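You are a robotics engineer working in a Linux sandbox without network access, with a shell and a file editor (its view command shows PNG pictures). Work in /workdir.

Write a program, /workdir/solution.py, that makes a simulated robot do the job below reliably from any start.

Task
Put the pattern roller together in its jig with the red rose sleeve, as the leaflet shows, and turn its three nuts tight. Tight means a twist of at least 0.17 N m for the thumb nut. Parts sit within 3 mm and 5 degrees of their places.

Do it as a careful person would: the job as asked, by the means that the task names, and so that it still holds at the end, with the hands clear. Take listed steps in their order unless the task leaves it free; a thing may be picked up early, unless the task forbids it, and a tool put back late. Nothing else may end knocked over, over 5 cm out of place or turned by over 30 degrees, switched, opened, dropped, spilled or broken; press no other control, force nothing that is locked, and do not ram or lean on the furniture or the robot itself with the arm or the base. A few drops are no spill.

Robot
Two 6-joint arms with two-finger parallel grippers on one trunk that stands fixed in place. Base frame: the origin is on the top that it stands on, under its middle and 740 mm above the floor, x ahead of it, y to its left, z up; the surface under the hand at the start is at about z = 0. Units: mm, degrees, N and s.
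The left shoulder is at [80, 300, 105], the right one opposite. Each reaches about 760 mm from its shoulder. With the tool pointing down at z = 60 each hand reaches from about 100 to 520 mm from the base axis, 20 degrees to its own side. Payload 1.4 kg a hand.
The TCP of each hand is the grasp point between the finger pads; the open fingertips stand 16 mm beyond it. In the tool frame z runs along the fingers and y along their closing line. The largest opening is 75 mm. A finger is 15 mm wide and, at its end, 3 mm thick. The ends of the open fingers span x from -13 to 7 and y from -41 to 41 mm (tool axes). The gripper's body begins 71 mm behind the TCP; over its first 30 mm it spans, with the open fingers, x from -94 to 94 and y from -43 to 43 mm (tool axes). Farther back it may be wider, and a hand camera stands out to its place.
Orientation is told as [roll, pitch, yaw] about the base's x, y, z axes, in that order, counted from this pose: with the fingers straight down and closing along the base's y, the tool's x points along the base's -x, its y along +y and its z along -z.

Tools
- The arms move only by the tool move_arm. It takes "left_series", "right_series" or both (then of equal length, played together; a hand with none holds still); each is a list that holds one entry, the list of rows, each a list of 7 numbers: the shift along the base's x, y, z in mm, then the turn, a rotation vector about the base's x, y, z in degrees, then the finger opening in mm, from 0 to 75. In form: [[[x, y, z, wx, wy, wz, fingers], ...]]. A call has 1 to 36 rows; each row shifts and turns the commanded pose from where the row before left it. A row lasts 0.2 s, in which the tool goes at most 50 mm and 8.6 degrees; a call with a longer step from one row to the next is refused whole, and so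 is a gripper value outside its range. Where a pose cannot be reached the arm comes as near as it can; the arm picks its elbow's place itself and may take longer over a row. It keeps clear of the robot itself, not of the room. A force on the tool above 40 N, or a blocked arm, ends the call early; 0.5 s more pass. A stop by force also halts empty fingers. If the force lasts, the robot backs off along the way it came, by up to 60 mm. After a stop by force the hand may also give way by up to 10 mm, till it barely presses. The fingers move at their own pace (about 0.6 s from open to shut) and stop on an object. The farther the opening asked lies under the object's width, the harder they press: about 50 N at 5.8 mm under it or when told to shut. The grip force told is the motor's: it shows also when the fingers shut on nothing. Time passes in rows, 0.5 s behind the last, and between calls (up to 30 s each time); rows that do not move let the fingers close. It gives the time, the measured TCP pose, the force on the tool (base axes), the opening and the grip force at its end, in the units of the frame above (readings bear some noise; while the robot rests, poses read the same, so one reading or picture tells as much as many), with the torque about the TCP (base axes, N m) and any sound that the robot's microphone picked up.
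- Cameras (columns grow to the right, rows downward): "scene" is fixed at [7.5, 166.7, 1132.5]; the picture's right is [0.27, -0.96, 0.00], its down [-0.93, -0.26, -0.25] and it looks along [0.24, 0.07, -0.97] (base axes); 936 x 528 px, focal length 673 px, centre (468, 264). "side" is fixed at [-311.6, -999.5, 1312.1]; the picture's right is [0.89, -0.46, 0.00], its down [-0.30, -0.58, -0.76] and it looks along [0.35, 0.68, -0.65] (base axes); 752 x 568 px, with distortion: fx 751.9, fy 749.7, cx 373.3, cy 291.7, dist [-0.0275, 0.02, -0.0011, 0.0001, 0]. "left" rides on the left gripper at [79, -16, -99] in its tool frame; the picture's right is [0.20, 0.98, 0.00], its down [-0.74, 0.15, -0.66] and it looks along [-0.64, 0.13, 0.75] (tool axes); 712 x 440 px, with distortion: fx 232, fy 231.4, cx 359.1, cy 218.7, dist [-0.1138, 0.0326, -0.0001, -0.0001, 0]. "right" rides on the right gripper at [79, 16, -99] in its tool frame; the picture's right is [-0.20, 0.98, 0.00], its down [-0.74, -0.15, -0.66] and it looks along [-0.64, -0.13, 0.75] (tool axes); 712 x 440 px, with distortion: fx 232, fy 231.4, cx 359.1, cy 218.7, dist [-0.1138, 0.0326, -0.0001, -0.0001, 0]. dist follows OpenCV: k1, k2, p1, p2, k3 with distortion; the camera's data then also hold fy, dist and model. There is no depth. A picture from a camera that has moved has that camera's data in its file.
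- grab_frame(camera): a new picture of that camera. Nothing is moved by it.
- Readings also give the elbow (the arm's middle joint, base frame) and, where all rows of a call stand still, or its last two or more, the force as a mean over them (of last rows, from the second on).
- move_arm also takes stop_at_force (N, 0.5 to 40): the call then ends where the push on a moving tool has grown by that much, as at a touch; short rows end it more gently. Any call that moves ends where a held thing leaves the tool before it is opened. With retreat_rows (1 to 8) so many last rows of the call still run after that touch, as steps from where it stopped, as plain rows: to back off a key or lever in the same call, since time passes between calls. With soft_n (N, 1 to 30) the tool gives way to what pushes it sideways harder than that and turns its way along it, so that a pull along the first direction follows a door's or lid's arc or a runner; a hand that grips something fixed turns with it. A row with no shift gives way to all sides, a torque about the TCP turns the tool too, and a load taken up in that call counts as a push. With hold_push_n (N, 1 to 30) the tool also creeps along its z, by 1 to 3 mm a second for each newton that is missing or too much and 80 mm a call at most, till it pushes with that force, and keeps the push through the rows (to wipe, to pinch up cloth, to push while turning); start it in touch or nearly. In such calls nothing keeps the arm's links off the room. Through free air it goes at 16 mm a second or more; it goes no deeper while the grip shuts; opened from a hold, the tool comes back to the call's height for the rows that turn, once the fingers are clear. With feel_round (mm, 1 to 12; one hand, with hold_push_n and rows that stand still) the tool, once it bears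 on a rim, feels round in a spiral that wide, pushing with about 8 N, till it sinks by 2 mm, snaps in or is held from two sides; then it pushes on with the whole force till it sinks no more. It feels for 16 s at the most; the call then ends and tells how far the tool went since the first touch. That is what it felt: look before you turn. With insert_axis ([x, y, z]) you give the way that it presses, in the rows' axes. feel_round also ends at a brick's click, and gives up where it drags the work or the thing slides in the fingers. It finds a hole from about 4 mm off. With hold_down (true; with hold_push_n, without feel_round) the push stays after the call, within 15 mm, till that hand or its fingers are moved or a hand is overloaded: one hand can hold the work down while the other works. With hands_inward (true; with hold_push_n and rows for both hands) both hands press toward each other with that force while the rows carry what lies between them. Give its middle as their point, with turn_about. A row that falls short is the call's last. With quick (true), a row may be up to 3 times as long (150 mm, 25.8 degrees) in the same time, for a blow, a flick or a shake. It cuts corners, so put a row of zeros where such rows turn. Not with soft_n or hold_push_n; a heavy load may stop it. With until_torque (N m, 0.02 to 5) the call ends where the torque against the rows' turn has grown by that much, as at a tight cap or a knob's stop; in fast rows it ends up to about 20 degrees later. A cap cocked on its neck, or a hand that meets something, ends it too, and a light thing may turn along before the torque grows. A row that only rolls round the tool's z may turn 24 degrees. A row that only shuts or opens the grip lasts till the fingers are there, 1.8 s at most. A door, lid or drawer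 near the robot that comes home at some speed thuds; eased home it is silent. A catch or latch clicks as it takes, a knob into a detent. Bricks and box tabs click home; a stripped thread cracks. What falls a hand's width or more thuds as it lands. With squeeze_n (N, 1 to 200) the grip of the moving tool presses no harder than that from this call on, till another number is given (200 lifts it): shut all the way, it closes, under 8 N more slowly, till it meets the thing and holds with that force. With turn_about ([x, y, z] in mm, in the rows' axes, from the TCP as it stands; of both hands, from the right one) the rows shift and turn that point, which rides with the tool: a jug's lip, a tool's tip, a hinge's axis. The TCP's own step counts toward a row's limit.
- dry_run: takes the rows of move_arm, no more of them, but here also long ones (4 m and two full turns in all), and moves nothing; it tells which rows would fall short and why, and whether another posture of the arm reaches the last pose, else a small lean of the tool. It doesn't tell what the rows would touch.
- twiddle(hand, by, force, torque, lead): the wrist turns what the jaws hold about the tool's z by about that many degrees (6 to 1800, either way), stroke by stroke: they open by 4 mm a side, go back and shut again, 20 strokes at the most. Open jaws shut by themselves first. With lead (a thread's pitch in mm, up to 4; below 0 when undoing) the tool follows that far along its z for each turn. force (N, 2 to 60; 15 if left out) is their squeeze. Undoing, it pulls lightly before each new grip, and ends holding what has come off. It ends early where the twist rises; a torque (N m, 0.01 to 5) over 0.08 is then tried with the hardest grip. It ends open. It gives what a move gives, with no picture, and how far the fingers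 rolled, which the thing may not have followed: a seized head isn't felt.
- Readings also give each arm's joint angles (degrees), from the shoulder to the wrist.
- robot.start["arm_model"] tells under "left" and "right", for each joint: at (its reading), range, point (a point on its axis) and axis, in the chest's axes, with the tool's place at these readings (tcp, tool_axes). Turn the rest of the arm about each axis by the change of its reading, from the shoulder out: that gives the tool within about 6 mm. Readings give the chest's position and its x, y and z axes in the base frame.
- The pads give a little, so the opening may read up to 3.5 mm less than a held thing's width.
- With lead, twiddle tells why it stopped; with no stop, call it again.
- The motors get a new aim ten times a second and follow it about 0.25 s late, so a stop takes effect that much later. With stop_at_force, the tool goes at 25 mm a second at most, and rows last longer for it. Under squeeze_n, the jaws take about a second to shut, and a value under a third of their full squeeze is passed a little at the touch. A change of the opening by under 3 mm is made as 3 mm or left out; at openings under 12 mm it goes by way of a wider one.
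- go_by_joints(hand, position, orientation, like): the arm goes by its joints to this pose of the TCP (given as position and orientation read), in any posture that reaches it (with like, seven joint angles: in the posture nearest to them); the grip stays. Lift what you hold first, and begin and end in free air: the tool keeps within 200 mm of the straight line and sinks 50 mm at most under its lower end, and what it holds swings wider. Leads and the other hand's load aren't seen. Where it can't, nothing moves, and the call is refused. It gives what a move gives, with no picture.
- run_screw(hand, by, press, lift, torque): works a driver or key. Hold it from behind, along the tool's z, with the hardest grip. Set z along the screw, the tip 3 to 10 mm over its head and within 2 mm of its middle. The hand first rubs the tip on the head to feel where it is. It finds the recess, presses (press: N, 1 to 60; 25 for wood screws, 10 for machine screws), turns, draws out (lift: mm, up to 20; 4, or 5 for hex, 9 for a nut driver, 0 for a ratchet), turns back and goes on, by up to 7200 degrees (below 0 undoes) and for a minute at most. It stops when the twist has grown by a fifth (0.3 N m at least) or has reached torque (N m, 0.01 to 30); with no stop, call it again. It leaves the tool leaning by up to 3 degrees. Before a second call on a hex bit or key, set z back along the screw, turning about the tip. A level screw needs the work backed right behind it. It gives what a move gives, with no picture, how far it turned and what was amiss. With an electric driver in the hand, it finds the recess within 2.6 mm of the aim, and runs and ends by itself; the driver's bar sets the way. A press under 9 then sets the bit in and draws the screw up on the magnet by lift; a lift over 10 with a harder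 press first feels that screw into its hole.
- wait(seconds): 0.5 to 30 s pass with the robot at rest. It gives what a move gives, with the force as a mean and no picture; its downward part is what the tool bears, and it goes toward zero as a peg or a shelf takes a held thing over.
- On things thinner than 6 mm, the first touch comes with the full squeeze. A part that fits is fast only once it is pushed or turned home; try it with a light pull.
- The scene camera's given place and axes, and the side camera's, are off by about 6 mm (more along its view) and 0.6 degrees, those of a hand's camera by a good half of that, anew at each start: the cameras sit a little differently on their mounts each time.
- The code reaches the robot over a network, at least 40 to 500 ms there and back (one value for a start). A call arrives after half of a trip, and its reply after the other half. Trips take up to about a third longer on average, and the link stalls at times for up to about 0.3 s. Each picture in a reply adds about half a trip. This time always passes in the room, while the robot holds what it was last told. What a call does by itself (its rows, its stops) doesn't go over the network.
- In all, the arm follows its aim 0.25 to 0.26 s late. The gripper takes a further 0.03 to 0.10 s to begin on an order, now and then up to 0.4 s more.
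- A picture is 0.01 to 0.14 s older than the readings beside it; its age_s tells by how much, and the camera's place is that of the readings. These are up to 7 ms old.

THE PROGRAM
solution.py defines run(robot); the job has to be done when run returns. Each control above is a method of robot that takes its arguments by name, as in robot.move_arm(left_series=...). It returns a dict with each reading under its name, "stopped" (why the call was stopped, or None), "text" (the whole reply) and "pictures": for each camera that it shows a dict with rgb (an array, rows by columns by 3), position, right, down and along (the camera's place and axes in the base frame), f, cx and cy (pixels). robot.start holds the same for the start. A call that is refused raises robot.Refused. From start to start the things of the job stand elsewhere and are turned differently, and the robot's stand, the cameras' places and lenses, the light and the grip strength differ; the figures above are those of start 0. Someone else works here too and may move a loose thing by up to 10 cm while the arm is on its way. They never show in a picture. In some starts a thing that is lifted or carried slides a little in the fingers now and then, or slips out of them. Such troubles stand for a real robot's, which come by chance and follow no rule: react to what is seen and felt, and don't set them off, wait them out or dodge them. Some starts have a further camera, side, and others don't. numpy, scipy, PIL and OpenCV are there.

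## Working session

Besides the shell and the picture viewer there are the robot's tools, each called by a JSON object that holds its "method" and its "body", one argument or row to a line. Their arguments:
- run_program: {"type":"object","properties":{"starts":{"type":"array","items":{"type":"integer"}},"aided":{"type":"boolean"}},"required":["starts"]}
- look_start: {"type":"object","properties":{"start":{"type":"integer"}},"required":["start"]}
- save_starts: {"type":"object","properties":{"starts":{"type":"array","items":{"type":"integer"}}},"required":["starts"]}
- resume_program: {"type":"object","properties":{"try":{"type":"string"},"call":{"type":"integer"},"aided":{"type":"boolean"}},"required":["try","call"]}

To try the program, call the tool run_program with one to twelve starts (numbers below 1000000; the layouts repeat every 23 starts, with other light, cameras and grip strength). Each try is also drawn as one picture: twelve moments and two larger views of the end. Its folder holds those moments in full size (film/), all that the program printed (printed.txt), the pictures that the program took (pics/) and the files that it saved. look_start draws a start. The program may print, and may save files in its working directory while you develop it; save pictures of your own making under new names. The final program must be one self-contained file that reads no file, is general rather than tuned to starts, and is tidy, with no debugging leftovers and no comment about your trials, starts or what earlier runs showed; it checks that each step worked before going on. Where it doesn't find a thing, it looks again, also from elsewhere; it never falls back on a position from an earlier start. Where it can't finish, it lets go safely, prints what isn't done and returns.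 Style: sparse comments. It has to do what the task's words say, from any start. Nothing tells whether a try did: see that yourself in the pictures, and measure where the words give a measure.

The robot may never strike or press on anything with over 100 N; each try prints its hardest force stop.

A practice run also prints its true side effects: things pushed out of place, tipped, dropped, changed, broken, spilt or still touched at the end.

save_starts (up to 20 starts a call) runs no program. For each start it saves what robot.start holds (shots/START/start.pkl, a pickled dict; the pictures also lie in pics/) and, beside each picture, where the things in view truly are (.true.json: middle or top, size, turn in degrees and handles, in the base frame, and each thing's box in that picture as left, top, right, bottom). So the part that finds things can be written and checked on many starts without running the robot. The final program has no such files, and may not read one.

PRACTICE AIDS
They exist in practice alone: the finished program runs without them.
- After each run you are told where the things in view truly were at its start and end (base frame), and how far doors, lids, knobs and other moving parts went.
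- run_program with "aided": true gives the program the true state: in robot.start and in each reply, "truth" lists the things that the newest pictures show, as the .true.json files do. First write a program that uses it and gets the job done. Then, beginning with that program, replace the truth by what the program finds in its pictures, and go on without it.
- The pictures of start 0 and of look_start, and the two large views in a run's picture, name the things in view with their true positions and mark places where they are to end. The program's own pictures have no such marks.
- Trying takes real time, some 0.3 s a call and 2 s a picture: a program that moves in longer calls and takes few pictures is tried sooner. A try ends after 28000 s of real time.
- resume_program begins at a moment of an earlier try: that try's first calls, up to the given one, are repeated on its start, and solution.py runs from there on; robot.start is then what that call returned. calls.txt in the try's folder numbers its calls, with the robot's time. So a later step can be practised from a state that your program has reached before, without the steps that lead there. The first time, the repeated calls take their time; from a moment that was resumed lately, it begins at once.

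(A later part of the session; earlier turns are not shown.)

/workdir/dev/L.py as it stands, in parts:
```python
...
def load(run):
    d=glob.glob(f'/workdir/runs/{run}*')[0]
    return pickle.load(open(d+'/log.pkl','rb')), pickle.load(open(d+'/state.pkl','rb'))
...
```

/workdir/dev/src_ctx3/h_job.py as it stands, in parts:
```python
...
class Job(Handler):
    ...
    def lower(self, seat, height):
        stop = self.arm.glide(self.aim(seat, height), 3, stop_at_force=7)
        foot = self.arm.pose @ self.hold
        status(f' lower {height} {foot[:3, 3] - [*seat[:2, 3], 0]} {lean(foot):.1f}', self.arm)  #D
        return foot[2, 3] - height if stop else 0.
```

{"method": "run_program", "body": {
  "starts": [161,162,164,166,167,168,171,172,175,178]
}}

```text
start 161: the program ran to its end; ended at 1007 s after 611 calls; force stops 0; side effects: none; picture: runs/025_start161/film.png
truly, at the start (base frame, mm): wooden core middle [441.0, 454.0, 50.0], turned -51.0 degrees; rose sleeve middle [132.0, 606.0, 48.0], turned 119.0 degrees; foam roller middle [247.0, 632.0, 50.0], turned 160.0 degrees; wooden handle middle [388.0, 349.0, 51.0], turned -28.0 degrees; side plate middle [424.0, 199.0, 18.0], turned -62.0 degrees; thumb nut middle [241.0, 169.0, 7.0], turned -121.0 degrees; thumb nut middle [192.0, 219.0, 7.0], turned -20.0 degrees; thumb nut middle [229.0, 285.0, 7.0], turned -64.0 degrees; roller frame middle [325.0, 350.0, 74.0], turned -90.0 degrees; plate rest middle [424.0, 199.0, 7.0], turned -62.0 degrees; roller leaflet middle [600.0, 333.0, 133.0], turned -92.0 degrees; door leaflet middle [614.0, -340.0, 133.0], turned -90.0 degrees; long beading strip middle [345.0, -118.0, 8.0], turned 0.0 degrees; long beading strip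 middle [345.0, -70.0, 8.0], turned 2.0 degrees; corner rose middle [385.0, 50.0, 10.0], turned -87.0 degrees; corner rose middle [450.0, 50.0, 10.0], turned -92.0 degrees
truly, at the end (base frame, mm): wooden core middle [325.0, 418.0, 67.0], turned -71.0 degrees; rose sleeve middle [325.0, 418.0, 69.0], turned 87.0 degrees; foam roller middle [325.0, 366.0, 67.0], turned 158.0 degrees; wooden handle middle [324.0, 284.0, 68.0], turned -39.0 degrees; side plate middle [325.0, 351.0, 123.0], turned -91.0 degrees; thumb nut middle [326.0, 418.0, 134.0], turned -124.0 degrees; thumb nut middle [325.0, 367.0, 134.0], turned -7.0 degrees; thumb nut middle [324.0, 284.0, 134.0], turned -16.0 degrees; door leaflet middle [614.0, -340.0, 133.0], turned -90.0 degrees; long beading strip middle [345.0, -118.0, 8.0], turned 0.0 degrees; roller frame middle [325.0, 351.0, 74.0], turned -91.0 degrees; long beading strip middle [345.0, -70.0, 8.0], turned 2.0 degrees; roller leaflet middle [600.0, 333.0, 133.0], turned -92.0 degrees; plate rest middle [424.0, 199.0, 7.0], turned -62.0 degrees; corner rose middle [385.0, -12.0, 10.0], turned -94.0 degrees; corner rose middle [450.0, -12.0, 10.0], turned -85.0 degrees
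The roller is together and its nuts are tight.

start 162: the program ran to its end; ended at 1049 s after 654 calls; force stops 0; side effects: none; picture: runs/025_start162/film.png
truly, at the start (base frame, mm): wooden core middle [430.0, 539.0, 50.0], turned -105.0 degrees; rose sleeve middle [235.0, 439.0, 48.0], turned -138.0 degrees; foam roller middle [441.0, 431.0, 50.0], turned -50.0 degrees; wooden handle middle [215.0, 357.0, 51.0], turned -174.0 degrees; side plate middle [441.0, 267.0, 18.0], turned -107.0 degrees; thumb nut middle [243.0, 243.0, 7.0], turned 33.0 degrees; thumb nut middle [120.0, 153.0, 7.0], turned -113.0 degrees; thumb nut middle [250.0, 142.0, 7.0], turned 99.0 degrees; door leaflet middle [614.0, -340.0, 133.0], turned -90.0 degrees; long beading strip middle [345.0, -118.0, 8.0], turned 0.0 degrees; long beading strip middle [345.0, -70.0, 8.0], turned 2.0 degrees; ribbed sleeve middle [395.0, 620.0, 48.0], turned 0.0 degrees; roller frame middle [325.0, 350.0, 74.0], turned -90.0 degrees; corner rose middle [385.0, -12.0, 10.0], turned -94.0 degrees; corner rose middle [450.0, -12.0, 10.0], turned -85.0 degrees; short beading strip middle [275.0, -10.0, 8.0], turned -88.0 degrees
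truly, at the end (base frame, mm): wooden core middle [325.0, 417.0, 67.0], turned -119.0 degrees; rose sleeve middle [325.0, 417.0, 69.0], turned -164.0 degrees; foam roller middle [325.0, 366.0, 67.0], turned -24.0 degrees; wooden handle middle [324.0, 283.0, 68.0], turned 151.0 degrees; side plate middle [325.0, 350.0, 123.0], turned -91.0 degrees; thumb nut middle [324.0, 283.0, 134.0], turned 111.0 degrees; thumb nut middle [325.0, 366.0, 134.0], turned -90.0 degrees; thumb nut middle [326.0, 417.0, 134.0], turned 87.0 degrees; door leaflet middle [614.0, -340.0, 133.0], turned -90.0 degrees; long beading strip middle [345.0, -118.0, 8.0], turned 0.0 degrees; plate rest middle [441.0, 267.0, 7.0], turned -107.0 degrees; roller frame middle [325.0, 350.0, 74.0], turned -91.0 degrees; long beading strip middle [345.0, -70.0, 8.0], turned 2.0 degrees; corner rose middle [385.0, 50.0, 10.0], turned -87.0 degrees; corner rose middle [450.0, 50.0, 10.0], turned -92.0 degrees; short beading strip middle [275.0, 45.0, 8.0], turned -91.0 degrees
Setback: the arm was stopped on its way.
The roller is together and its nuts are tight.

start 164: the program ran to its end; ended at 1008 s after 580 calls; force stops 0; side effects: none; picture: runs/025_start164/film.png
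truly, at the start (base frame, mm): wooden core middle [93.0, 464.0, 50.0], turned -13.0 degrees; rose sleeve middle [243.0, 364.0, 48.0], turned 32.0 degrees; foam roller middle [99.0, 677.0, 50.0], turned -13.0 degrees; wooden handle middle [278.0, 529.0, 51.0], turned -81.0 degrees; side plate middle [424.0, 255.0, 18.0], turned -90.0 degrees; thumb nut middle [150.0, 280.0, 7.0], turned 141.0 degrees; thumb nut middle [307.0, 140.0, 7.0], turned 167.0 degrees; thumb nut middle [320.0, 202.0, 7.0], turned 166.0 degrees; plate rest middle [424.0, 255.0, 7.0], turned -90.0 degrees; roller frame middle [325.0, 400.0, 74.0], turned -90.0 degrees; door leaflet middle [614.0, -290.0, 133.0], turned -90.0 degrees; corner rose middle [385.0, 100.0, 10.0], turned -87.0 degrees; roller leaflet middle [598.0, 427.0, 133.0], turned -88.0 degrees; corner rose middle [450.0, 100.0, 10.0], turned -92.0 degrees; short beading strip middle [275.0, 95.0, 8.0], turned -91.0 degrees; long beading strip middle [345.0, -68.0, 8.0], turned 0.0 degrees
truly, at the end (base frame, mm): wooden core middle [326.0, 467.0, 67.0], turned -52.0 degrees; rose sleeve middle [325.0, 467.0, 69.0], turned 42.0 degrees; foam roller middle [325.0, 416.0, 67.0], turned -18.0 degrees; wooden handle middle [325.0, 333.0, 68.0], turned -105.0 degrees; side plate middle [325.0, 399.0, 123.0], turned -91.0 degrees; thumb nut middle [324.0, 333.0, 134.0], turned 97.0 degrees; thumb nut middle [325.0, 416.0, 134.0], turned -137.0 degrees; thumb nut middle [326.0, 467.0, 134.0], turned 169.0 degrees; door leaflet middle [614.0, -290.0, 133.0], turned -90.0 degrees; roller frame middle [325.0, 400.0, 74.0], turned -91.0 degrees; ribbed sleeve middle [395.0, 670.0, 48.0], turned 0.0 degrees; long beading strip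 middle [345.0, -68.0, 8.0], turned 0.0 degrees; knob holder middle [435.0, -575.0, 13.0], turned -90.0 degrees; roller leaflet middle [598.0, 427.0, 133.0], turned -88.0 degrees; long beading strip middle [345.0, -20.0, 8.0], turned 2.0 degrees; cork block middle [285.0, -575.0, 20.0], turned 2.0 degrees
The roller is together and its nuts are tight.

start 166: the program ran to its end; ended at 1129 s after 611 calls; force stops 0; side effects: none; picture: runs/025_start166/film.png
truly, at the start (base frame, mm): wooden core middle [406.0, 444.0, 50.0], turned -35.0 degrees; rose sleeve middle [149.0, 758.0, 48.0], turned -1.0 degrees; foam roller middle [99.0, 498.0, 50.0], turned 49.0 degrees; wooden handle middle [46.0, 168.0, 51.0], turned 115.0 degrees; side plate middle [420.0, 218.0, 18.0], turned -123.0 degrees; thumb nut middle [318.0, 191.0, 7.0], turned 129.0 degrees; thumb nut middle [467.0, 385.0, 7.0], turned 1.0 degrees; thumb nut middle [421.0, 363.0, 7.0], turned 30.0 degrees; plate rest middle [420.0, 218.0, 7.0], turned -123.0 degrees; roller frame middle [325.0, 400.0, 74.0], turned -90.0 degrees; door leaflet middle [614.0, -290.0, 133.0], turned -90.0 degrees; corner rose middle [385.0, 100.0, 10.0], turned -87.0 degrees; roller leaflet middle [614.0, 400.0, 133.0], turned -90.0 degrees; corner rose middle [450.0, 100.0, 10.0], turned -92.0 degrees; short beading strip middle [275.0, 95.0, 8.0], turned -91.0 degrees; long beading strip middle [345.0, -68.0, 8.0], turned 0.0 degrees
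truly, at the end (base frame, mm): wooden core middle [325.0, 467.0, 67.0], turned -27.0 degrees; rose sleeve middle [325.0, 466.0, 69.0], turned -66.0 degrees; foam roller middle [325.0, 416.0, 67.0], turned 43.0 degrees; wooden handle middle [325.0, 333.0, 68.0], turned -157.0 degrees; side plate middle [325.0, 400.0, 123.0], turned -91.0 degrees; thumb nut middle [326.0, 467.0, 134.0], turned 118.0 degrees; thumb nut middle [324.0, 333.0, 134.0], turned -107.0 degrees; thumb nut middle [325.0, 416.0, 134.0], turned -5.0 degrees; door leaflet middle [614.0, -290.0, 133.0], turned -90.0 degrees; roller frame middle [325.0, 400.0, 74.0], turned -91.0 degrees; long beading strip middle [345.0, -68.0, 8.0], turned 0.0 degrees; roller leaflet middle [614.0, 400.0, 133.0], turned -90.0 degrees; knob holder middle [435.0, -575.0, 13.0], turned -90.0 degrees; long beading strip middle [345.0, -20.0, 8.0], turned 2.0 degrees; cork block middle [285.0, -575.0, 20.0], turned 2.0 degrees; ribbed sleeve middle [395.0, 670.0, 48.0], turned 0.0 degrees
The roller is together and its nuts are tight.

start 167: the program ran to its end; ended at 990 s after 595 calls; force stops 0; side effects: none; picture: runs/025_start167/film.png
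truly, at the start (base frame, mm): wooden core middle [249.0, 229.0, 50.0], turned -76.0 degrees; rose sleeve middle [185.0, 347.0, 48.0], turned -86.0 degrees; foam roller middle [400.0, 305.0, 50.0], turned 155.0 degrees; wooden handle middle [245.0, -60.0, 51.0], turned -12.0 degrees; side plate middle [445.0, 171.0, 18.0], turned -100.0 degrees; thumb nut middle [431.0, -35.0, 7.0], turned 126.0 degrees; thumb nut middle [161.0, 59.0, 7.0], turned 24.0 degrees; thumb nut middle [250.0, 59.0, 7.0], turned 45.0 degrees; long beading strip middle [345.0, -268.0, 8.0], turned 0.0 degrees; long beading strip middle [345.0, -220.0, 8.0], turned 2.0 degrees; roller frame middle [325.0, 200.0, 74.0], turned -90.0 degrees; corner rose middle [385.0, -162.0, 10.0], turned -94.0 degrees; plate rest middle [445.0, 171.0, 7.0], turned -100.0 degrees; corner rose middle [450.0, -162.0, 10.0], turned -85.0 degrees; ribbed sleeve middle [395.0, 470.0, 48.0], turned 0.0 degrees; short beading strip middle [275.0, -160.0, 8.0], turned -88.0 degrees
truly, at the end (base frame, mm): wooden core middle [325.0, 268.0, 67.0], turned -50.0 degrees; rose sleeve middle [325.0, 268.0, 69.0], turned -145.0 degrees; foam roller middle [326.0, 216.0, 67.0], turned 85.0 degrees; wooden handle middle [325.0, 134.0, 68.0], turned 18.0 degrees; side plate middle [325.0, 201.0, 123.0], turned -91.0 degrees; thumb nut middle [324.0, 134.0, 134.0], turned 76.0 degrees; thumb nut middle [325.0, 217.0, 134.0], turned 0.0 degrees; thumb nut middle [326.0, 268.0, 134.0], turned 121.0 degrees; long beading strip middle [345.0, -268.0, 8.0], turned 0.0 degrees; long beading strip middle [345.0, -220.0, 8.0], turned 2.0 degrees; roller frame middle [325.0, 201.0, 74.0], turned -90.0 degrees; corner rose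 middle [385.0, -162.0, 10.0], turned -94.0 degrees; corner rose middle [450.0, -162.0, 10.0], turned -85.0 degrees; short beading strip middle [275.0, -160.0, 8.0], turned -88.0 degrees; plate rest middle [445.0, 171.0, 7.0], turned -100.0 degrees; corner rose middle [385.0, -100.0, 10.0], turned -87.0 degrees
Setback: the rose sleeve is not where it was.
The roller is together and its nuts are tight.

start 168: the program ran to its end; ended at 1301 s after 745 calls; force stops 0; side effects: none; picture: runs/025_start168/film.png
truly, at the start (base frame, mm): wooden core middle [114.0, 571.0, 50.0], turned 91.0 degrees; rose sleeve middle [136.0, 737.0, 48.0], turned 123.0 degrees; foam roller middle [200.0, 433.0, 50.0], turned -146.0 degrees; wooden handle middle [224.0, 227.0, 51.0], turned 95.0 degrees; side plate middle [365.0, 272.0, 18.0], turned -75.0 degrees; thumb nut middle [403.0, 459.0, 7.0], turned 171.0 degrees; thumb nut middle [85.0, 483.0, 7.0], turned 89.0 degrees; thumb nut middle [139.0, 286.0, 7.0], turned -161.0 degrees; plate rest middle [365.0, 272.0, 7.0], turned -75.0 degrees; door leaflet middle [564.0, -240.0, 133.0], turned -90.0 degrees; corner rose middle [400.0, 150.0, 10.0], turned -92.0 degrees; corner rose middle [335.0, 150.0, 10.0], turned -87.0 degrees; roller frame middle [275.0, 450.0, 74.0], turned -90.0 degrees; corner rose middle [400.0, 88.0, 10.0], turned -85.0 degrees; roller leaflet middle [552.0, 486.0, 133.0], turned -93.0 degrees; corner rose middle [335.0, 88.0, 10.0], turned -94.0 degrees
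truly, at the end (base frame, mm): wooden core middle [275.0, 517.0, 67.0], turned 56.0 degrees; rose sleeve middle [275.0, 517.0, 69.0], turned 84.0 degrees; foam roller middle [275.0, 466.0, 67.0], turned -118.0 degrees; wooden handle middle [275.0, 384.0, 68.0], turned 124.0 degrees; side plate middle [275.0, 450.0, 123.0], turned -91.0 degrees; thumb nut middle [275.0, 467.0, 134.0], turned 125.0 degrees; thumb nut middle [276.0, 518.0, 134.0], turned 36.0 degrees; thumb nut middle [274.0, 384.0, 134.0], turned -80.0 degrees; door leaflet middle [564.0, -240.0, 133.0], turned -90.0 degrees; roller frame middle [275.0, 451.0, 74.0], turned -91.0 degrees; knob holder middle [385.0, -525.0, 13.0], turned -90.0 degrees; plate rest middle [365.0, 272.0, 7.0], turned -75.0 degrees; cork block middle [235.0, -525.0, 20.0], turned 2.0 degrees; roller leaflet middle [552.0, 486.0, 133.0], turned -93.0 degrees; long beading strip middle [295.0, -18.0, 8.0], turned 0.0 degrees; leaf backplate middle [385.0, -605.0, 6.0], turned -94.0 degrees
Setback: the arm was stopped on its way.
The roller is together and its nuts are tight.

start 171: the program ran to its end; ended at 994 s after 616 calls; force stops 0; side effects: none; picture: runs/025_start171/film.png
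truly, at the start (base frame, mm): wooden core middle [172.0, 72.0, 50.0], turned 131.0 degrees; rose sleeve middle [246.0, 353.0, 48.0], turned 96.0 degrees; foam roller middle [152.0, 521.0, 50.0], turned -157.0 degrees; wooden handle middle [224.0, 273.0, 51.0], turned -42.0 degrees; side plate middle [435.0, 74.0, 18.0], turned -81.0 degrees; thumb nut middle [233.0, -20.0, 7.0], turned -46.0 degrees; thumb nut middle [257.0, 136.0, 7.0], turned 34.0 degrees; thumb nut middle [225.0, 187.0, 7.0], turned 116.0 degrees; long beading strip middle [345.0, -268.0, 8.0], turned 0.0 degrees; roller frame middle [325.0, 200.0, 74.0], turned -90.0 degrees; long beading strip middle [345.0, -220.0, 8.0], turned 2.0 degrees; corner rose middle [385.0, -162.0, 10.0], turned -94.0 degrees; ribbed sleeve middle [395.0, 470.0, 48.0], turned 0.0 degrees; corner rose middle [450.0, -162.0, 10.0], turned -85.0 degrees; roller leaflet middle [602.0, 219.0, 133.0], turned -89.0 degrees; short beading strip middle [275.0, -160.0, 8.0], turned -88.0 degrees
truly, at the end (base frame, mm): wooden core middle [325.0, 268.0, 67.0], turned -168.0 degrees; rose sleeve middle [325.0, 268.0, 69.0], turned 34.0 degrees; foam roller middle [325.0, 217.0, 67.0], turned 47.0 degrees; wooden handle middle [324.0, 133.0, 68.0], turned -87.0 degrees; side plate middle [325.0, 201.0, 123.0], turned -91.0 degrees; thumb nut middle [326.0, 268.0, 134.0], turned -8.0 degrees; thumb nut middle [324.0, 134.0, 134.0], turned -27.0 degrees; thumb nut middle [325.0, 217.0, 134.0], turned 158.0 degrees; long beading strip middle [345.0, -268.0, 8.0], turned 0.0 degrees; long beading strip middle [345.0, -220.0, 8.0], turned 2.0 degrees; roller frame middle [325.0, 201.0, 74.0], turned -91.0 degrees; corner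 rose middle [385.0, -162.0, 10.0], turned -94.0 degrees; corner rose middle [450.0, -162.0, 10.0], turned -85.0 degrees; short beading strip middle [275.0, -160.0, 8.0], turned -88.0 degrees; corner rose middle [385.0, -100.0, 10.0], turned -87.0 degrees; corner rose middle [450.0, -100.0, 10.0], turned -92.0 degrees
The roller is together and its nuts are tight.

start 172: the program ran to its end; ended at 1002 s after 553 calls; force stops 0; side effects: none; picture: runs/025_start172/film.png
truly, at the start (base frame, mm): wooden core middle [281.0, 348.0, 50.0], turned -92.0 degrees; rose sleeve middle [302.0, 461.0, 48.0], turned 166.0 degrees; foam roller middle [414.0, 383.0, 50.0], turned 83.0 degrees; wooden handle middle [232.0, 162.0, 51.0], turned -133.0 degrees; side plate middle [428.0, 183.0, 18.0], turned -82.0 degrees; thumb nut middle [259.0, 15.0, 7.0], turned 13.0 degrees; thumb nut middle [153.0, 155.0, 7.0], turned -141.0 degrees; thumb nut middle [377.0, 57.0, 7.0], turned -42.0 degrees; long beading strip middle [345.0, -268.0, 8.0], turned 0.0 degrees; long beading strip middle [345.0, -220.0, 8.0], turned 2.0 degrees; roller frame middle [325.0, 200.0, 74.0], turned -90.0 degrees; plate rest middle [428.0, 183.0, 7.0], turned -82.0 degrees; corner rose middle [385.0, -162.0, 10.0], turned -94.0 degrees; corner rose middle [450.0, -162.0, 10.0], turned -85.0 degrees; ribbed sleeve middle [395.0, 470.0, 48.0], turned 0.0 degrees; short beading strip middle [275.0, -160.0, 8.0], turned -88.0 degrees
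truly, at the end (base frame, mm): wooden core middle [325.0, 268.0, 67.0], turned -113.0 degrees; rose sleeve middle [325.0, 268.0, 69.0], turned 155.0 degrees; foam roller middle [325.0, 217.0, 67.0], turned 8.0 degrees; wooden handle middle [325.0, 134.0, 68.0], turned -124.0 degrees; side plate middle [325.0, 200.0, 123.0], turned -91.0 degrees; thumb nut middle [326.0, 268.0, 134.0], turned 42.0 degrees; thumb nut middle [325.0, 217.0, 134.0], turned -117.0 degrees; thumb nut middle [324.0, 134.0, 134.0], turned -110.0 degrees; long beading strip middle [345.0, -268.0, 8.0], turned 0.0 degrees; long beading strip middle [345.0, -220.0, 8.0], turned 2.0 degrees; corner rose middle [385.0, -162.0, 10.0], turned -94.0 degrees; roller frame middle [325.0, 201.0, 74.0], turned -91.0 degrees; corner rose middle [450.0, -162.0, 10.0], turned -85.0 degrees; plate rest middle [428.0, 183.0, 7.0], turned -82.0 degrees; short beading strip middle [275.0, -160.0, 8.0], turned -88.0 degrees; corner rose middle [385.0, -100.0, 10.0], turned -87.0 degrees
The roller is together and its nuts are tight.

start 175: the program ran to its end; ended at 1275 s after 622 calls; force stops 0; side effects: none; picture: runs/025_start175/film.png
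truly, at the start (base frame, mm): wooden core middle [317.0, 586.0, 50.0], turned 171.0 degrees; rose sleeve middle [183.0, 730.0, 48.0], turned -180.0 degrees; foam roller middle [430.0, 559.0, 50.0], turned -23.0 degrees; wooden handle middle [168.0, 192.0, 51.0], turned 110.0 degrees; side plate middle [403.0, 216.0, 18.0], turned -89.0 degrees; thumb nut middle [395.0, 433.0, 7.0], turned -6.0 degrees; thumb nut middle [229.0, 368.0, 7.0], turned -56.0 degrees; thumb nut middle [414.0, 342.0, 7.0], turned 145.0 degrees; plate rest middle [403.0, 216.0, 7.0], turned -89.0 degrees; roller frame middle [325.0, 400.0, 74.0], turned -90.0 degrees; door leaflet middle [614.0, -290.0, 133.0], turned -90.0 degrees; corner rose middle [385.0, 100.0, 10.0], turned -87.0 degrees; roller leaflet middle [614.0, 400.0, 133.0], turned -90.0 degrees; corner rose middle [450.0, 100.0, 10.0], turned -92.0 degrees; long beading strip middle [345.0, -68.0, 8.0], turned 0.0 degrees; short beading strip middle [275.0, 95.0, 8.0], turned -91.0 degrees
truly, at the end (base frame, mm): wooden core middle [325.0, 467.0, 67.0], turned 155.0 degrees; rose sleeve middle [325.0, 468.0, 69.0], turned 125.0 degrees; foam roller middle [325.0, 416.0, 67.0], turned 25.0 degrees; wooden handle middle [324.0, 334.0, 68.0], turned 143.0 degrees; side plate middle [325.0, 400.0, 123.0], turned -91.0 degrees; thumb nut middle [325.0, 334.0, 134.0], turned -4.0 degrees; thumb nut middle [325.0, 417.0, 134.0], turned -69.0 degrees; thumb nut middle [326.0, 468.0, 134.0], turned -150.0 degrees; door leaflet middle [614.0, -290.0, 133.0], turned -90.0 degrees; roller frame middle [325.0, 401.0, 74.0], turned -90.0 degrees; long beading strip middle [345.0, -68.0, 8.0], turned 0.0 degrees; plate rest middle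 [403.0, 216.0, 7.0], turned -89.0 degrees; roller leaflet middle [614.0, 400.0, 133.0], turned -90.0 degrees; knob holder middle [435.0, -575.0, 13.0], turned -90.0 degrees; long beading strip middle [345.0, -20.0, 8.0], turned 2.0 degrees; cork block middle [285.0, -575.0, 20.0], turned 2.0 degrees
The roller is together and its nuts are tight.

start 178: the program ran to its end; ended at 963 s after 564 calls; force stops 0; side effects: none; picture: runs/025_start178/film.png
truly, at the start (base frame, mm): wooden core middle [246.0, 439.0, 50.0], turned 177.0 degrees; rose sleeve middle [279.0, 571.0, 48.0], turned 60.0 degrees; foam roller middle [429.0, 564.0, 50.0], turned -171.0 degrees; wooden handle middle [239.0, 259.0, 51.0], turned -176.0 degrees; side plate middle [453.0, 282.0, 18.0], turned -90.0 degrees; thumb nut middle [419.0, 412.0, 7.0], turned 3.0 degrees; thumb nut middle [327.0, 224.0, 7.0], turned 136.0 degrees; thumb nut middle [388.0, 337.0, 7.0], turned 92.0 degrees; plate rest middle [453.0, 282.0, 7.0], turned -90.0 degrees; roller frame middle [325.0, 400.0, 74.0], turned -90.0 degrees; roller leaflet middle [600.0, 353.0, 133.0], turned -91.0 degrees; door leaflet middle [614.0, -290.0, 133.0], turned -90.0 degrees; corner rose middle [385.0, 100.0, 10.0], turned -87.0 degrees; corner rose middle [450.0, 100.0, 10.0], turned -92.0 degrees; short beading strip middle [275.0, 95.0, 8.0], turned -91.0 degrees; long beading strip middle [345.0, -68.0, 8.0], turned 0.0 degrees
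truly, at the end (base frame, mm): wooden core middle [325.0, 467.0, 67.0], turned 172.0 degrees; rose sleeve middle [324.0, 467.0, 69.0], turned 45.0 degrees; foam roller middle [325.0, 416.0, 67.0], turned -153.0 degrees; wooden handle middle [325.0, 333.0, 68.0], turned -171.0 degrees; side plate middle [325.0, 400.0, 123.0], turned -90.0 degrees; thumb nut middle [325.0, 417.0, 134.0], turned -24.0 degrees; thumb nut middle [326.0, 468.0, 134.0], turned -154.0 degrees; thumb nut middle [324.0, 334.0, 134.0], turned 50.0 degrees; door leaflet middle [614.0, -290.0, 133.0], turned -90.0 degrees; roller frame middle [325.0, 401.0, 74.0], turned -91.0 degrees; plate rest middle [453.0, 282.0, 7.0], turned -90.0 degrees; long beading strip middle [345.0, -68.0, 8.0], turned 0.0 degrees; roller leaflet middle [600.0, 353.0, 133.0], turned -91.0 degrees; knob holder middle [435.0, -575.0, 13.0], turned -90.0 degrees; long beading strip middle [345.0, -20.0, 8.0], turned 2.0 degrees; cork block middle [285.0, -575.0, 20.0], turned 2.0 degrees
Setback: the thumb nut is not where it was.
The roller is together and its nuts are tight.
```

```bash
cd /workdir; cp solution.py dev/solution_025.py; cp -r src dev/src_025; ls runs/025_start162; head -c 1500 runs/025_start162/calls.txt; echo; for r in 161 162 164 166 167 168 171 172 175 178; do echo "== $r"; cat runs/025_start$r/printed.txt | cut -c1-300 | head; done; grep -ciE "thud|crack|left the tool|blocked" runs/025_start*/calls.txt
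```

```text
calls.txt
film
film.png
pics
printed.txt
solution.py
1 1.0 s move_arm
2 3.6 s move_arm
3 6.8 s move_arm
4 6.9 s grab_frame
5 10.1 s move_arm
6 10.2 s grab_frame
7 13.5 s move_arm
8 13.5 s grab_frame
9 16.4 s move_arm
10 16.5 s grab_frame
11 18.9 s move_arm
12 19.0 s grab_frame
13 25.2 s move_arm
14 25.3 s grab_frame
15 28.1 s move_arm
16 28.1 s grab_frame
17 31.3 s move_arm
18 31.4 s grab_frame
19 33.8 s move_arm
20 33.9 s grab_frame
21 40.5 s move_arm
22 40.6 s grab_frame
23 44.6 s move_arm
24 44.7 s grab_frame
25 47.6 s move_arm
26 47.7 s grab_frame
27 50.6 s move_arm
28 50.7 s grab_frame
29 57.6 s move_arm
30 57.6 s grab_frame
31 60.9 s move_arm
32 61.0 s grab_frame
33 67.1 s move_arm
34 67.2 s grab_frame
35 68.9 s move_arm
36 68.9 s grab_frame
37 71.0 s move_arm
38 71.1 s grab_frame
39 77.4 s dry_run
40 77.5 s dry_run
41 77.5 s dry_run
42 79.2 s move_arm
43 86.7 s move_arm
44 87.5 s move_arm
45 88.2 s move_arm
46 89.0 s move_arm
47 89.8 s move_arm
48 89.9 s grab_frame
49 90.8 s move_arm
50 91.6 s move_arm
51 94.4 s move_arm
52 95.2 s move_arm
53 96.0 s move_arm
54 97.2 s move_arm
55 97.3 s grab_frame
56 99.6 s move_arm
57 99.7 s grab_frame
58 103.3 s move_arm
59 104.1 s move_arm
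60 104.9 s move_arm
61 105.7 s move_arm
62 106.5 s move_arm
63 106.6 s grab_frame
64 107.8 s move_arm
65 108.5 s move_arm
66 109.3 s move_arm
67 110.2 s move_arm
68 110.2 s grab_frame
69 111.2 s move_arm
70 112.0 s move_arm
71 112.8 s move_arm
72 113.6 s move_arm
73 115.6 s move_arm
74 115.6 s grab_frame
75 117.4 s move_arm
76 117.5 s grab_frame
77 
== 161
The roller is together and its nuts are tight.
== 162
Setback: the arm was stopped on its way.
The roller is together and its nuts are tight.
== 164
The roller is together and its nuts are tight.
== 166
The roller is together and its nuts are tight.
== 167
Setback: the rose sleeve is not where it was.
The roller is together and its nuts are tight.
== 168
Setback: the arm was stopped on its way.
The roller is together and its nuts are tight.
== 171
The roller is together and its nuts are tight.
== 172
The roller is together and its nuts are tight.
== 175
The roller is together and its nuts are tight.
== 178
Setback: the thumb nut is not where it was.
The roller is together and its nuts are tight.
runs/025_start161/calls.txt:0
runs/025_start162/calls.txt:0
runs/025_start164/calls.txt:0
runs/025_start166/calls.txt:0
runs/025_start167/calls.txt:0
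runs/025_start168/calls.txt:0
runs/025_start171/calls.txt:0
runs/025_start172/calls.txt:0
runs/025_start175/calls.txt:0
runs/025_start178/calls.txt:0
```

View /workdir/runs/025_start162/film.png

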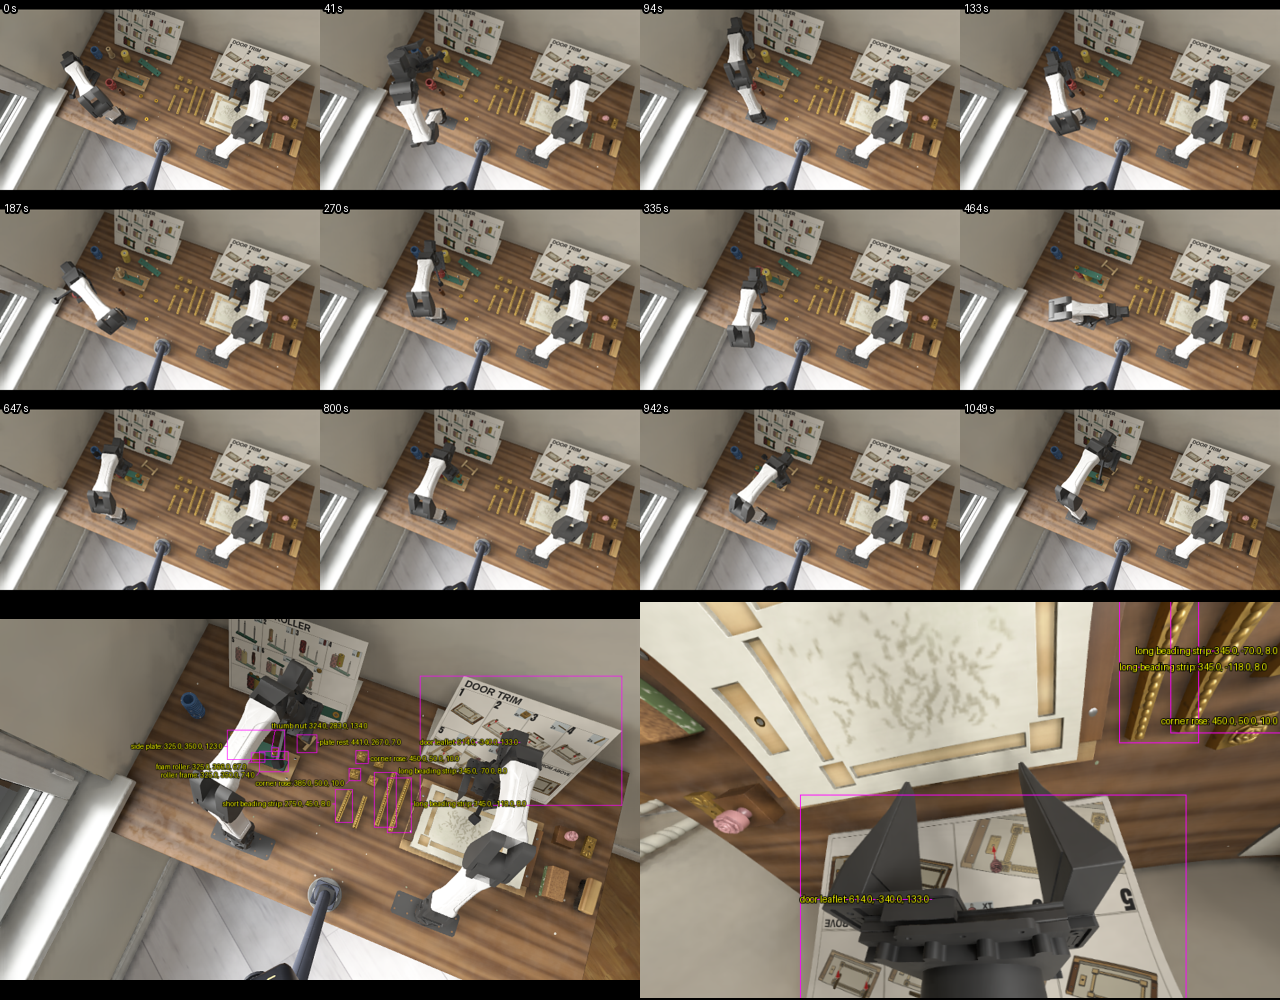

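```bash
cd /workdir; ls runs/025_start162/pics | head -5; ls runs/025_start162/pics | wc -l; python3 - <<'EOF'
import glob,json,cv2,numpy as np
for r in (162,168):
    F=sorted(glob.glob(f'/workdir/runs/025_start{r}/pics/*left*.png'))
    print(r,len(F))
    z=[]
    for f in F:
        j=json.load(open(f[:-4]+'.json')); z.append(round(j['position'][2]))
    print([(f.split('/')[-1][:3],a) for f,a in zip(F,z)])
EOF
```

```text
000_left.json
000_left.png
000_right.json
000_right.png
000_scene.json
216
162 105
[('000', 225), ('005', 299), ('007', 292), ('010', 332), ('012', 360), ('015', 340), ('018', 328), ('020', 342), ('023', 417), ('025', 415), ('028', 541), ('030', 310), ('033', 478), ('035', 371), ('038', 354), ('040', 405), ('043', 413), ('045', 418), ('047', 392), ('059', 206), ('067', 152), ('070', 207), ('077', 308), ('082', 292), ('089', 271), ('092', 260), ('095', 166), ('098', 217), ('104', 203), ('113', 145), ('115', 203), ('124', 336), ('126', 435), ('128', 424), ('131', 400), ('133', 317), ('135', 350), ('138', 363), ('140', 322), ('149', 148), ('159', 78), ('161', 142), ('168', 215), ('180', 205), ('189', 148), ('191', 202), ('195', 306), ('200', 290), ('206', 270), ('208', 255), ('211', 170), ('214', 220), ('220', 183), ('229', 127), ('231', 184), ('237', 283), ('243', 272), ('249', 252), ('251', 239), ('253', 149), ('257', 202), ('265', 211), ('277', 131), ('279', 210), ('282', 288), ('287', 271), ('294', 252), ('296', 239), ('298', 145), ('301', 221), ('309', 163), ('319', 122), ('321', 164), ('328', 266), ('333', 250), ('339', 239), ('342', 227), ('345', 262), ('350', 156), ('357', 119), ('359', 155), ('365', 272), ('370', 261), ('382', 253), ('385', 276), ('389', 159), ('399', 122), ('401', 158), ('405', 273), ('410', 261), ('422', 255), ('425', 275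), ('430', 147), ('437', 110), ('439', 148), ('443', 272), ('448', 261), ('456', 255), ('459', 277), ('463', 275), ('535', 272), ('539', 276), ('621', 277), ('626', 276), ('707', 274)]
168 111
[('000', 233), ('005', 300), ('007', 277), ('010', 503), ('012', 458), ('015', 472), ('017', 402), ('020', 335), ('022', 409), ('025', 379), ('027', 334), ('030', 416), ('032', 322), ('035', 354), ('038', 350), ('041', 316), ('043', 319), ('046', 324), ('116', 213), ('125', 155), ('128', 212), ('135', 322), ('140', 306), ('147', 287), ('150', 275), ('155', 246), ('158', 182), ('161', 218), ('166', 207), ('177', 153), ('179', 208), ('184', 307), ('189', 294), ('196', 272), ('198', 259), ('201', 173), ('204', 221), ('213', 202), ('223', 145), ('225', 200), ('228', 297), ('234', 282), ('240', 262), ('242', 252), ('245', 160), ('248', 212), ('255', 214), ('260', 134), ('262', 214), ('268', 289), ('273', 273), ('279', 255), ('282', 238), ('284', 148), ('287', 224), ('293', 158), ('302', 116), ('305', 158), ('311', 267), ('316', 252), ('319', 240), ('323', 230), ('326', 266), ('333', 154), ('338', 117), ('340', 154), ('345', 272), ('350', 262), ('362', 254), ('365', 275), ('373', 149), ('381', 112), ('383', 149), ('388', 273), ('394', 261), ('399', 263), ('409', 253), ('412', 277), ('417', 193), ('423', 157), ('425', 190), ('433', 368), ('435', 406), ('437', 328), ('439', 329), ('441', 300), ('443', 331), ('445', 377), ('448', 412), ('455', 154), ('461', 187), ('473', 150), ('475', 187), ('483', 81), ('496', 199), ('505', 155), ('507', 196), ('511', 65), ('520', 154), ('524', 118), ('526', 153), ('529', 275), ('534', 264), ('544', 254), ('547', 277), ('552', 277), ('632', 275), ('637', 275), ('715', 274), ('718', 277), ('802', 275)]
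```

```bash
cd /workdir; python3 - <<'EOF'
import glob,cv2,numpy as np
def tile(r,n):
    f=glob.glob(f'/workdir/runs/025_start{r}/pics/{n:03d}*left*.png')[0]; im=cv2.imread(f); im=cv2.resize(im,(534,330),interpolation=cv2.INTER_AREA)
    cv2.putText(im,f'{r}/{n}',(5,20),0,.7,(0,255,255),2); return im
rows=[[(162,115),(162,128),(162,149)],[(168,425),(168,443),(168,455)]]
cv2.imwrite('/tmp/m1.png',np.vstack([np.hstack([tile(*a) for a in row]) for row in rows]))
T=[]
for r in (161,162,164,166,167,168,171,172,175,178):
    f=sorted(glob.glob(f'/workdir/runs/025_start{r}/pics/*left*.png'))[-1]; im=cv2.imread(f)[20:380,116:596]; im=cv2.resize(im,(400,300),interpolation=cv2.INTER_AREA); cv2.putText(im,str(r),(5,20),0,.7,(0,255,255),2); T.append(im)
T+=[0*T[0]]*2
cv2.imwrite('/tmp/m2.png',np.vstack([np.hstack(T[k:k+4]) for k in (0,4,8)]))
EOF
```

```text
(no output)
```

View /tmp/m1.png

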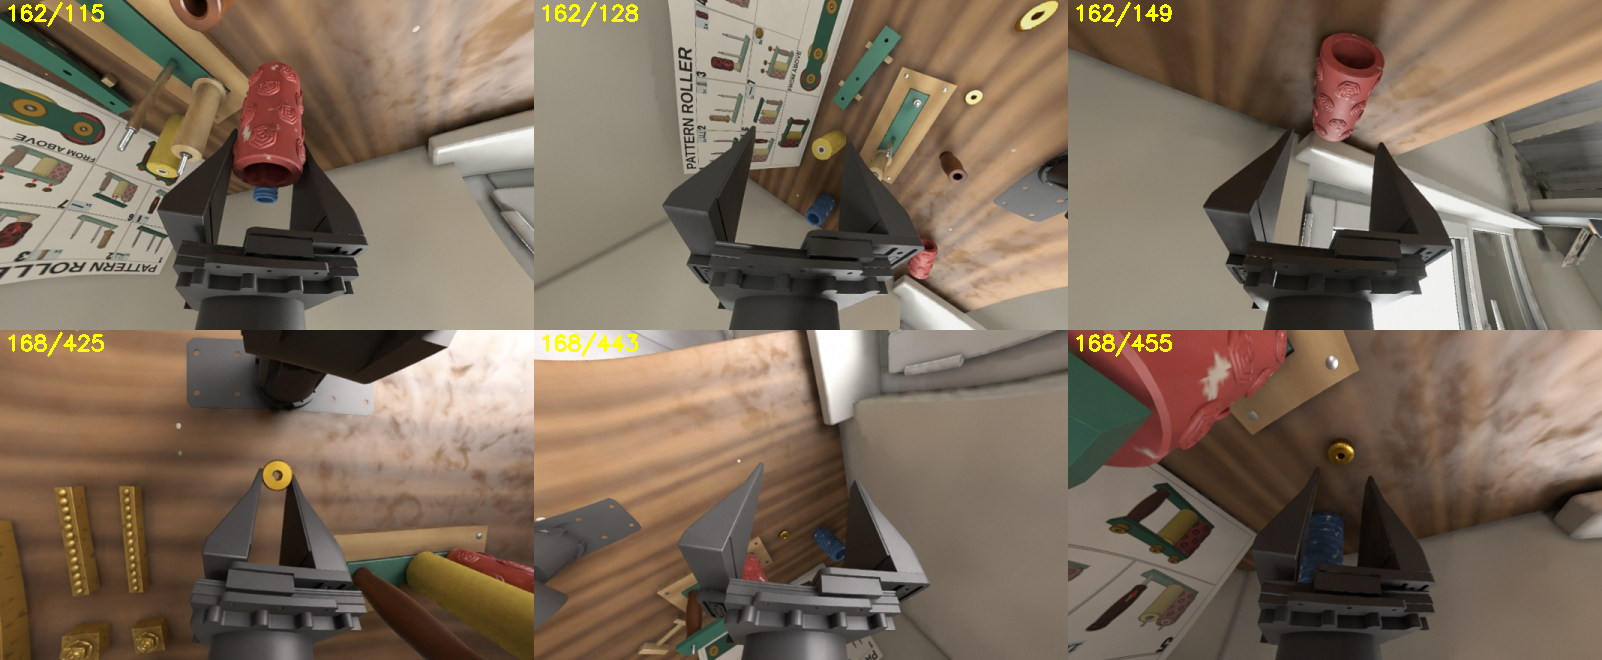

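View /tmp/m2.png

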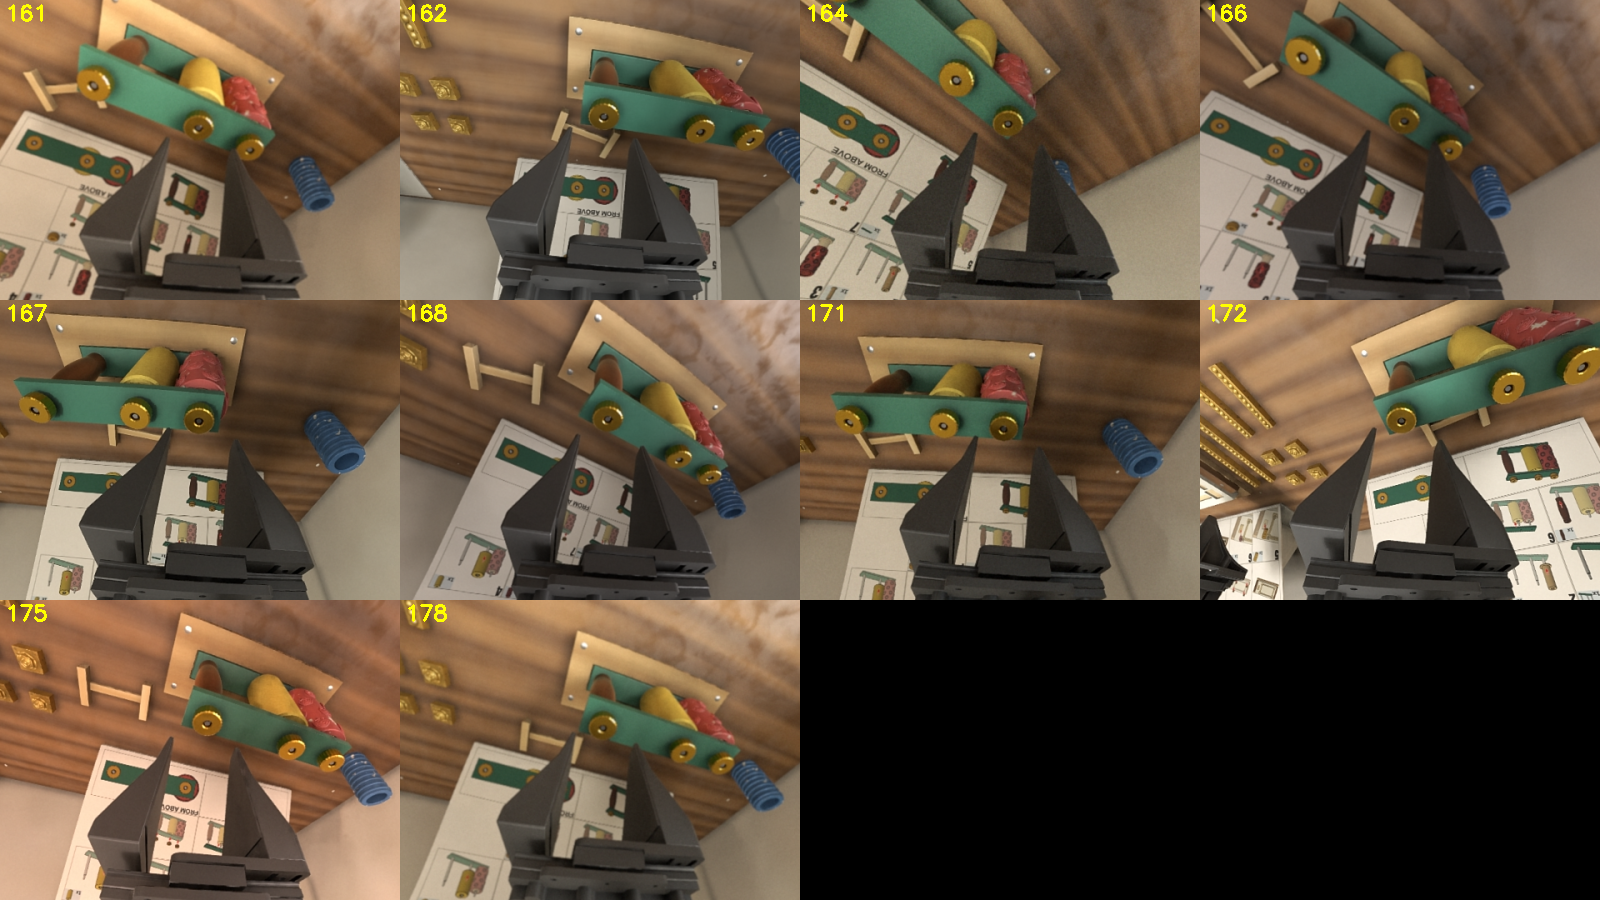

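```bash
cd /workdir; cmp solution.py runs/025_start161/solution.py && echo "same file as ran"; diff dev/src_024/g_wind.py src/g_wind.py && echo "tightening code same as in the logged batch"; python3 - <<'EOF'
import glob,re,pickle,numpy as np
last=[];mean=[]
for f in sorted(glob.glob('/workdir/runs/024_*/out.txt')):
    L=open(f).read().split('\n')
    for a,b in zip(L,L[1:]):
        if a.startswith('  pull') and b.startswith('  frame'):
            t=np.array(re.findall(r'\[([^\]]*)\]',a)[1].split(),float)/100; last.append(t[-3:].max()); mean.append(t[-3:].mean())
print(len(last),'nuts: mean of last three readings',np.round([min(mean),np.median(mean),max(mean)],2),'peak',np.round([min(last),np.median(last),max(last)],2))
n=0
for f in sorted(glob.glob('/workdir/runs/024_*/log.pkl')):
    n+=sum('crack' in o.get('text','').lower() for o in pickle.load(open(f,'rb'))[1:])
print('cracks heard',n)
EOF
grep -nE "open\(|pickle|truth|#D|say\(" solution.py
```

```text
same file as ran
tightening code same as in the logged batch
26 nuts: mean of last three readings [0.23 0.26 0.29] peak [0.25 0.3  0.39]
cracks heard 0
```

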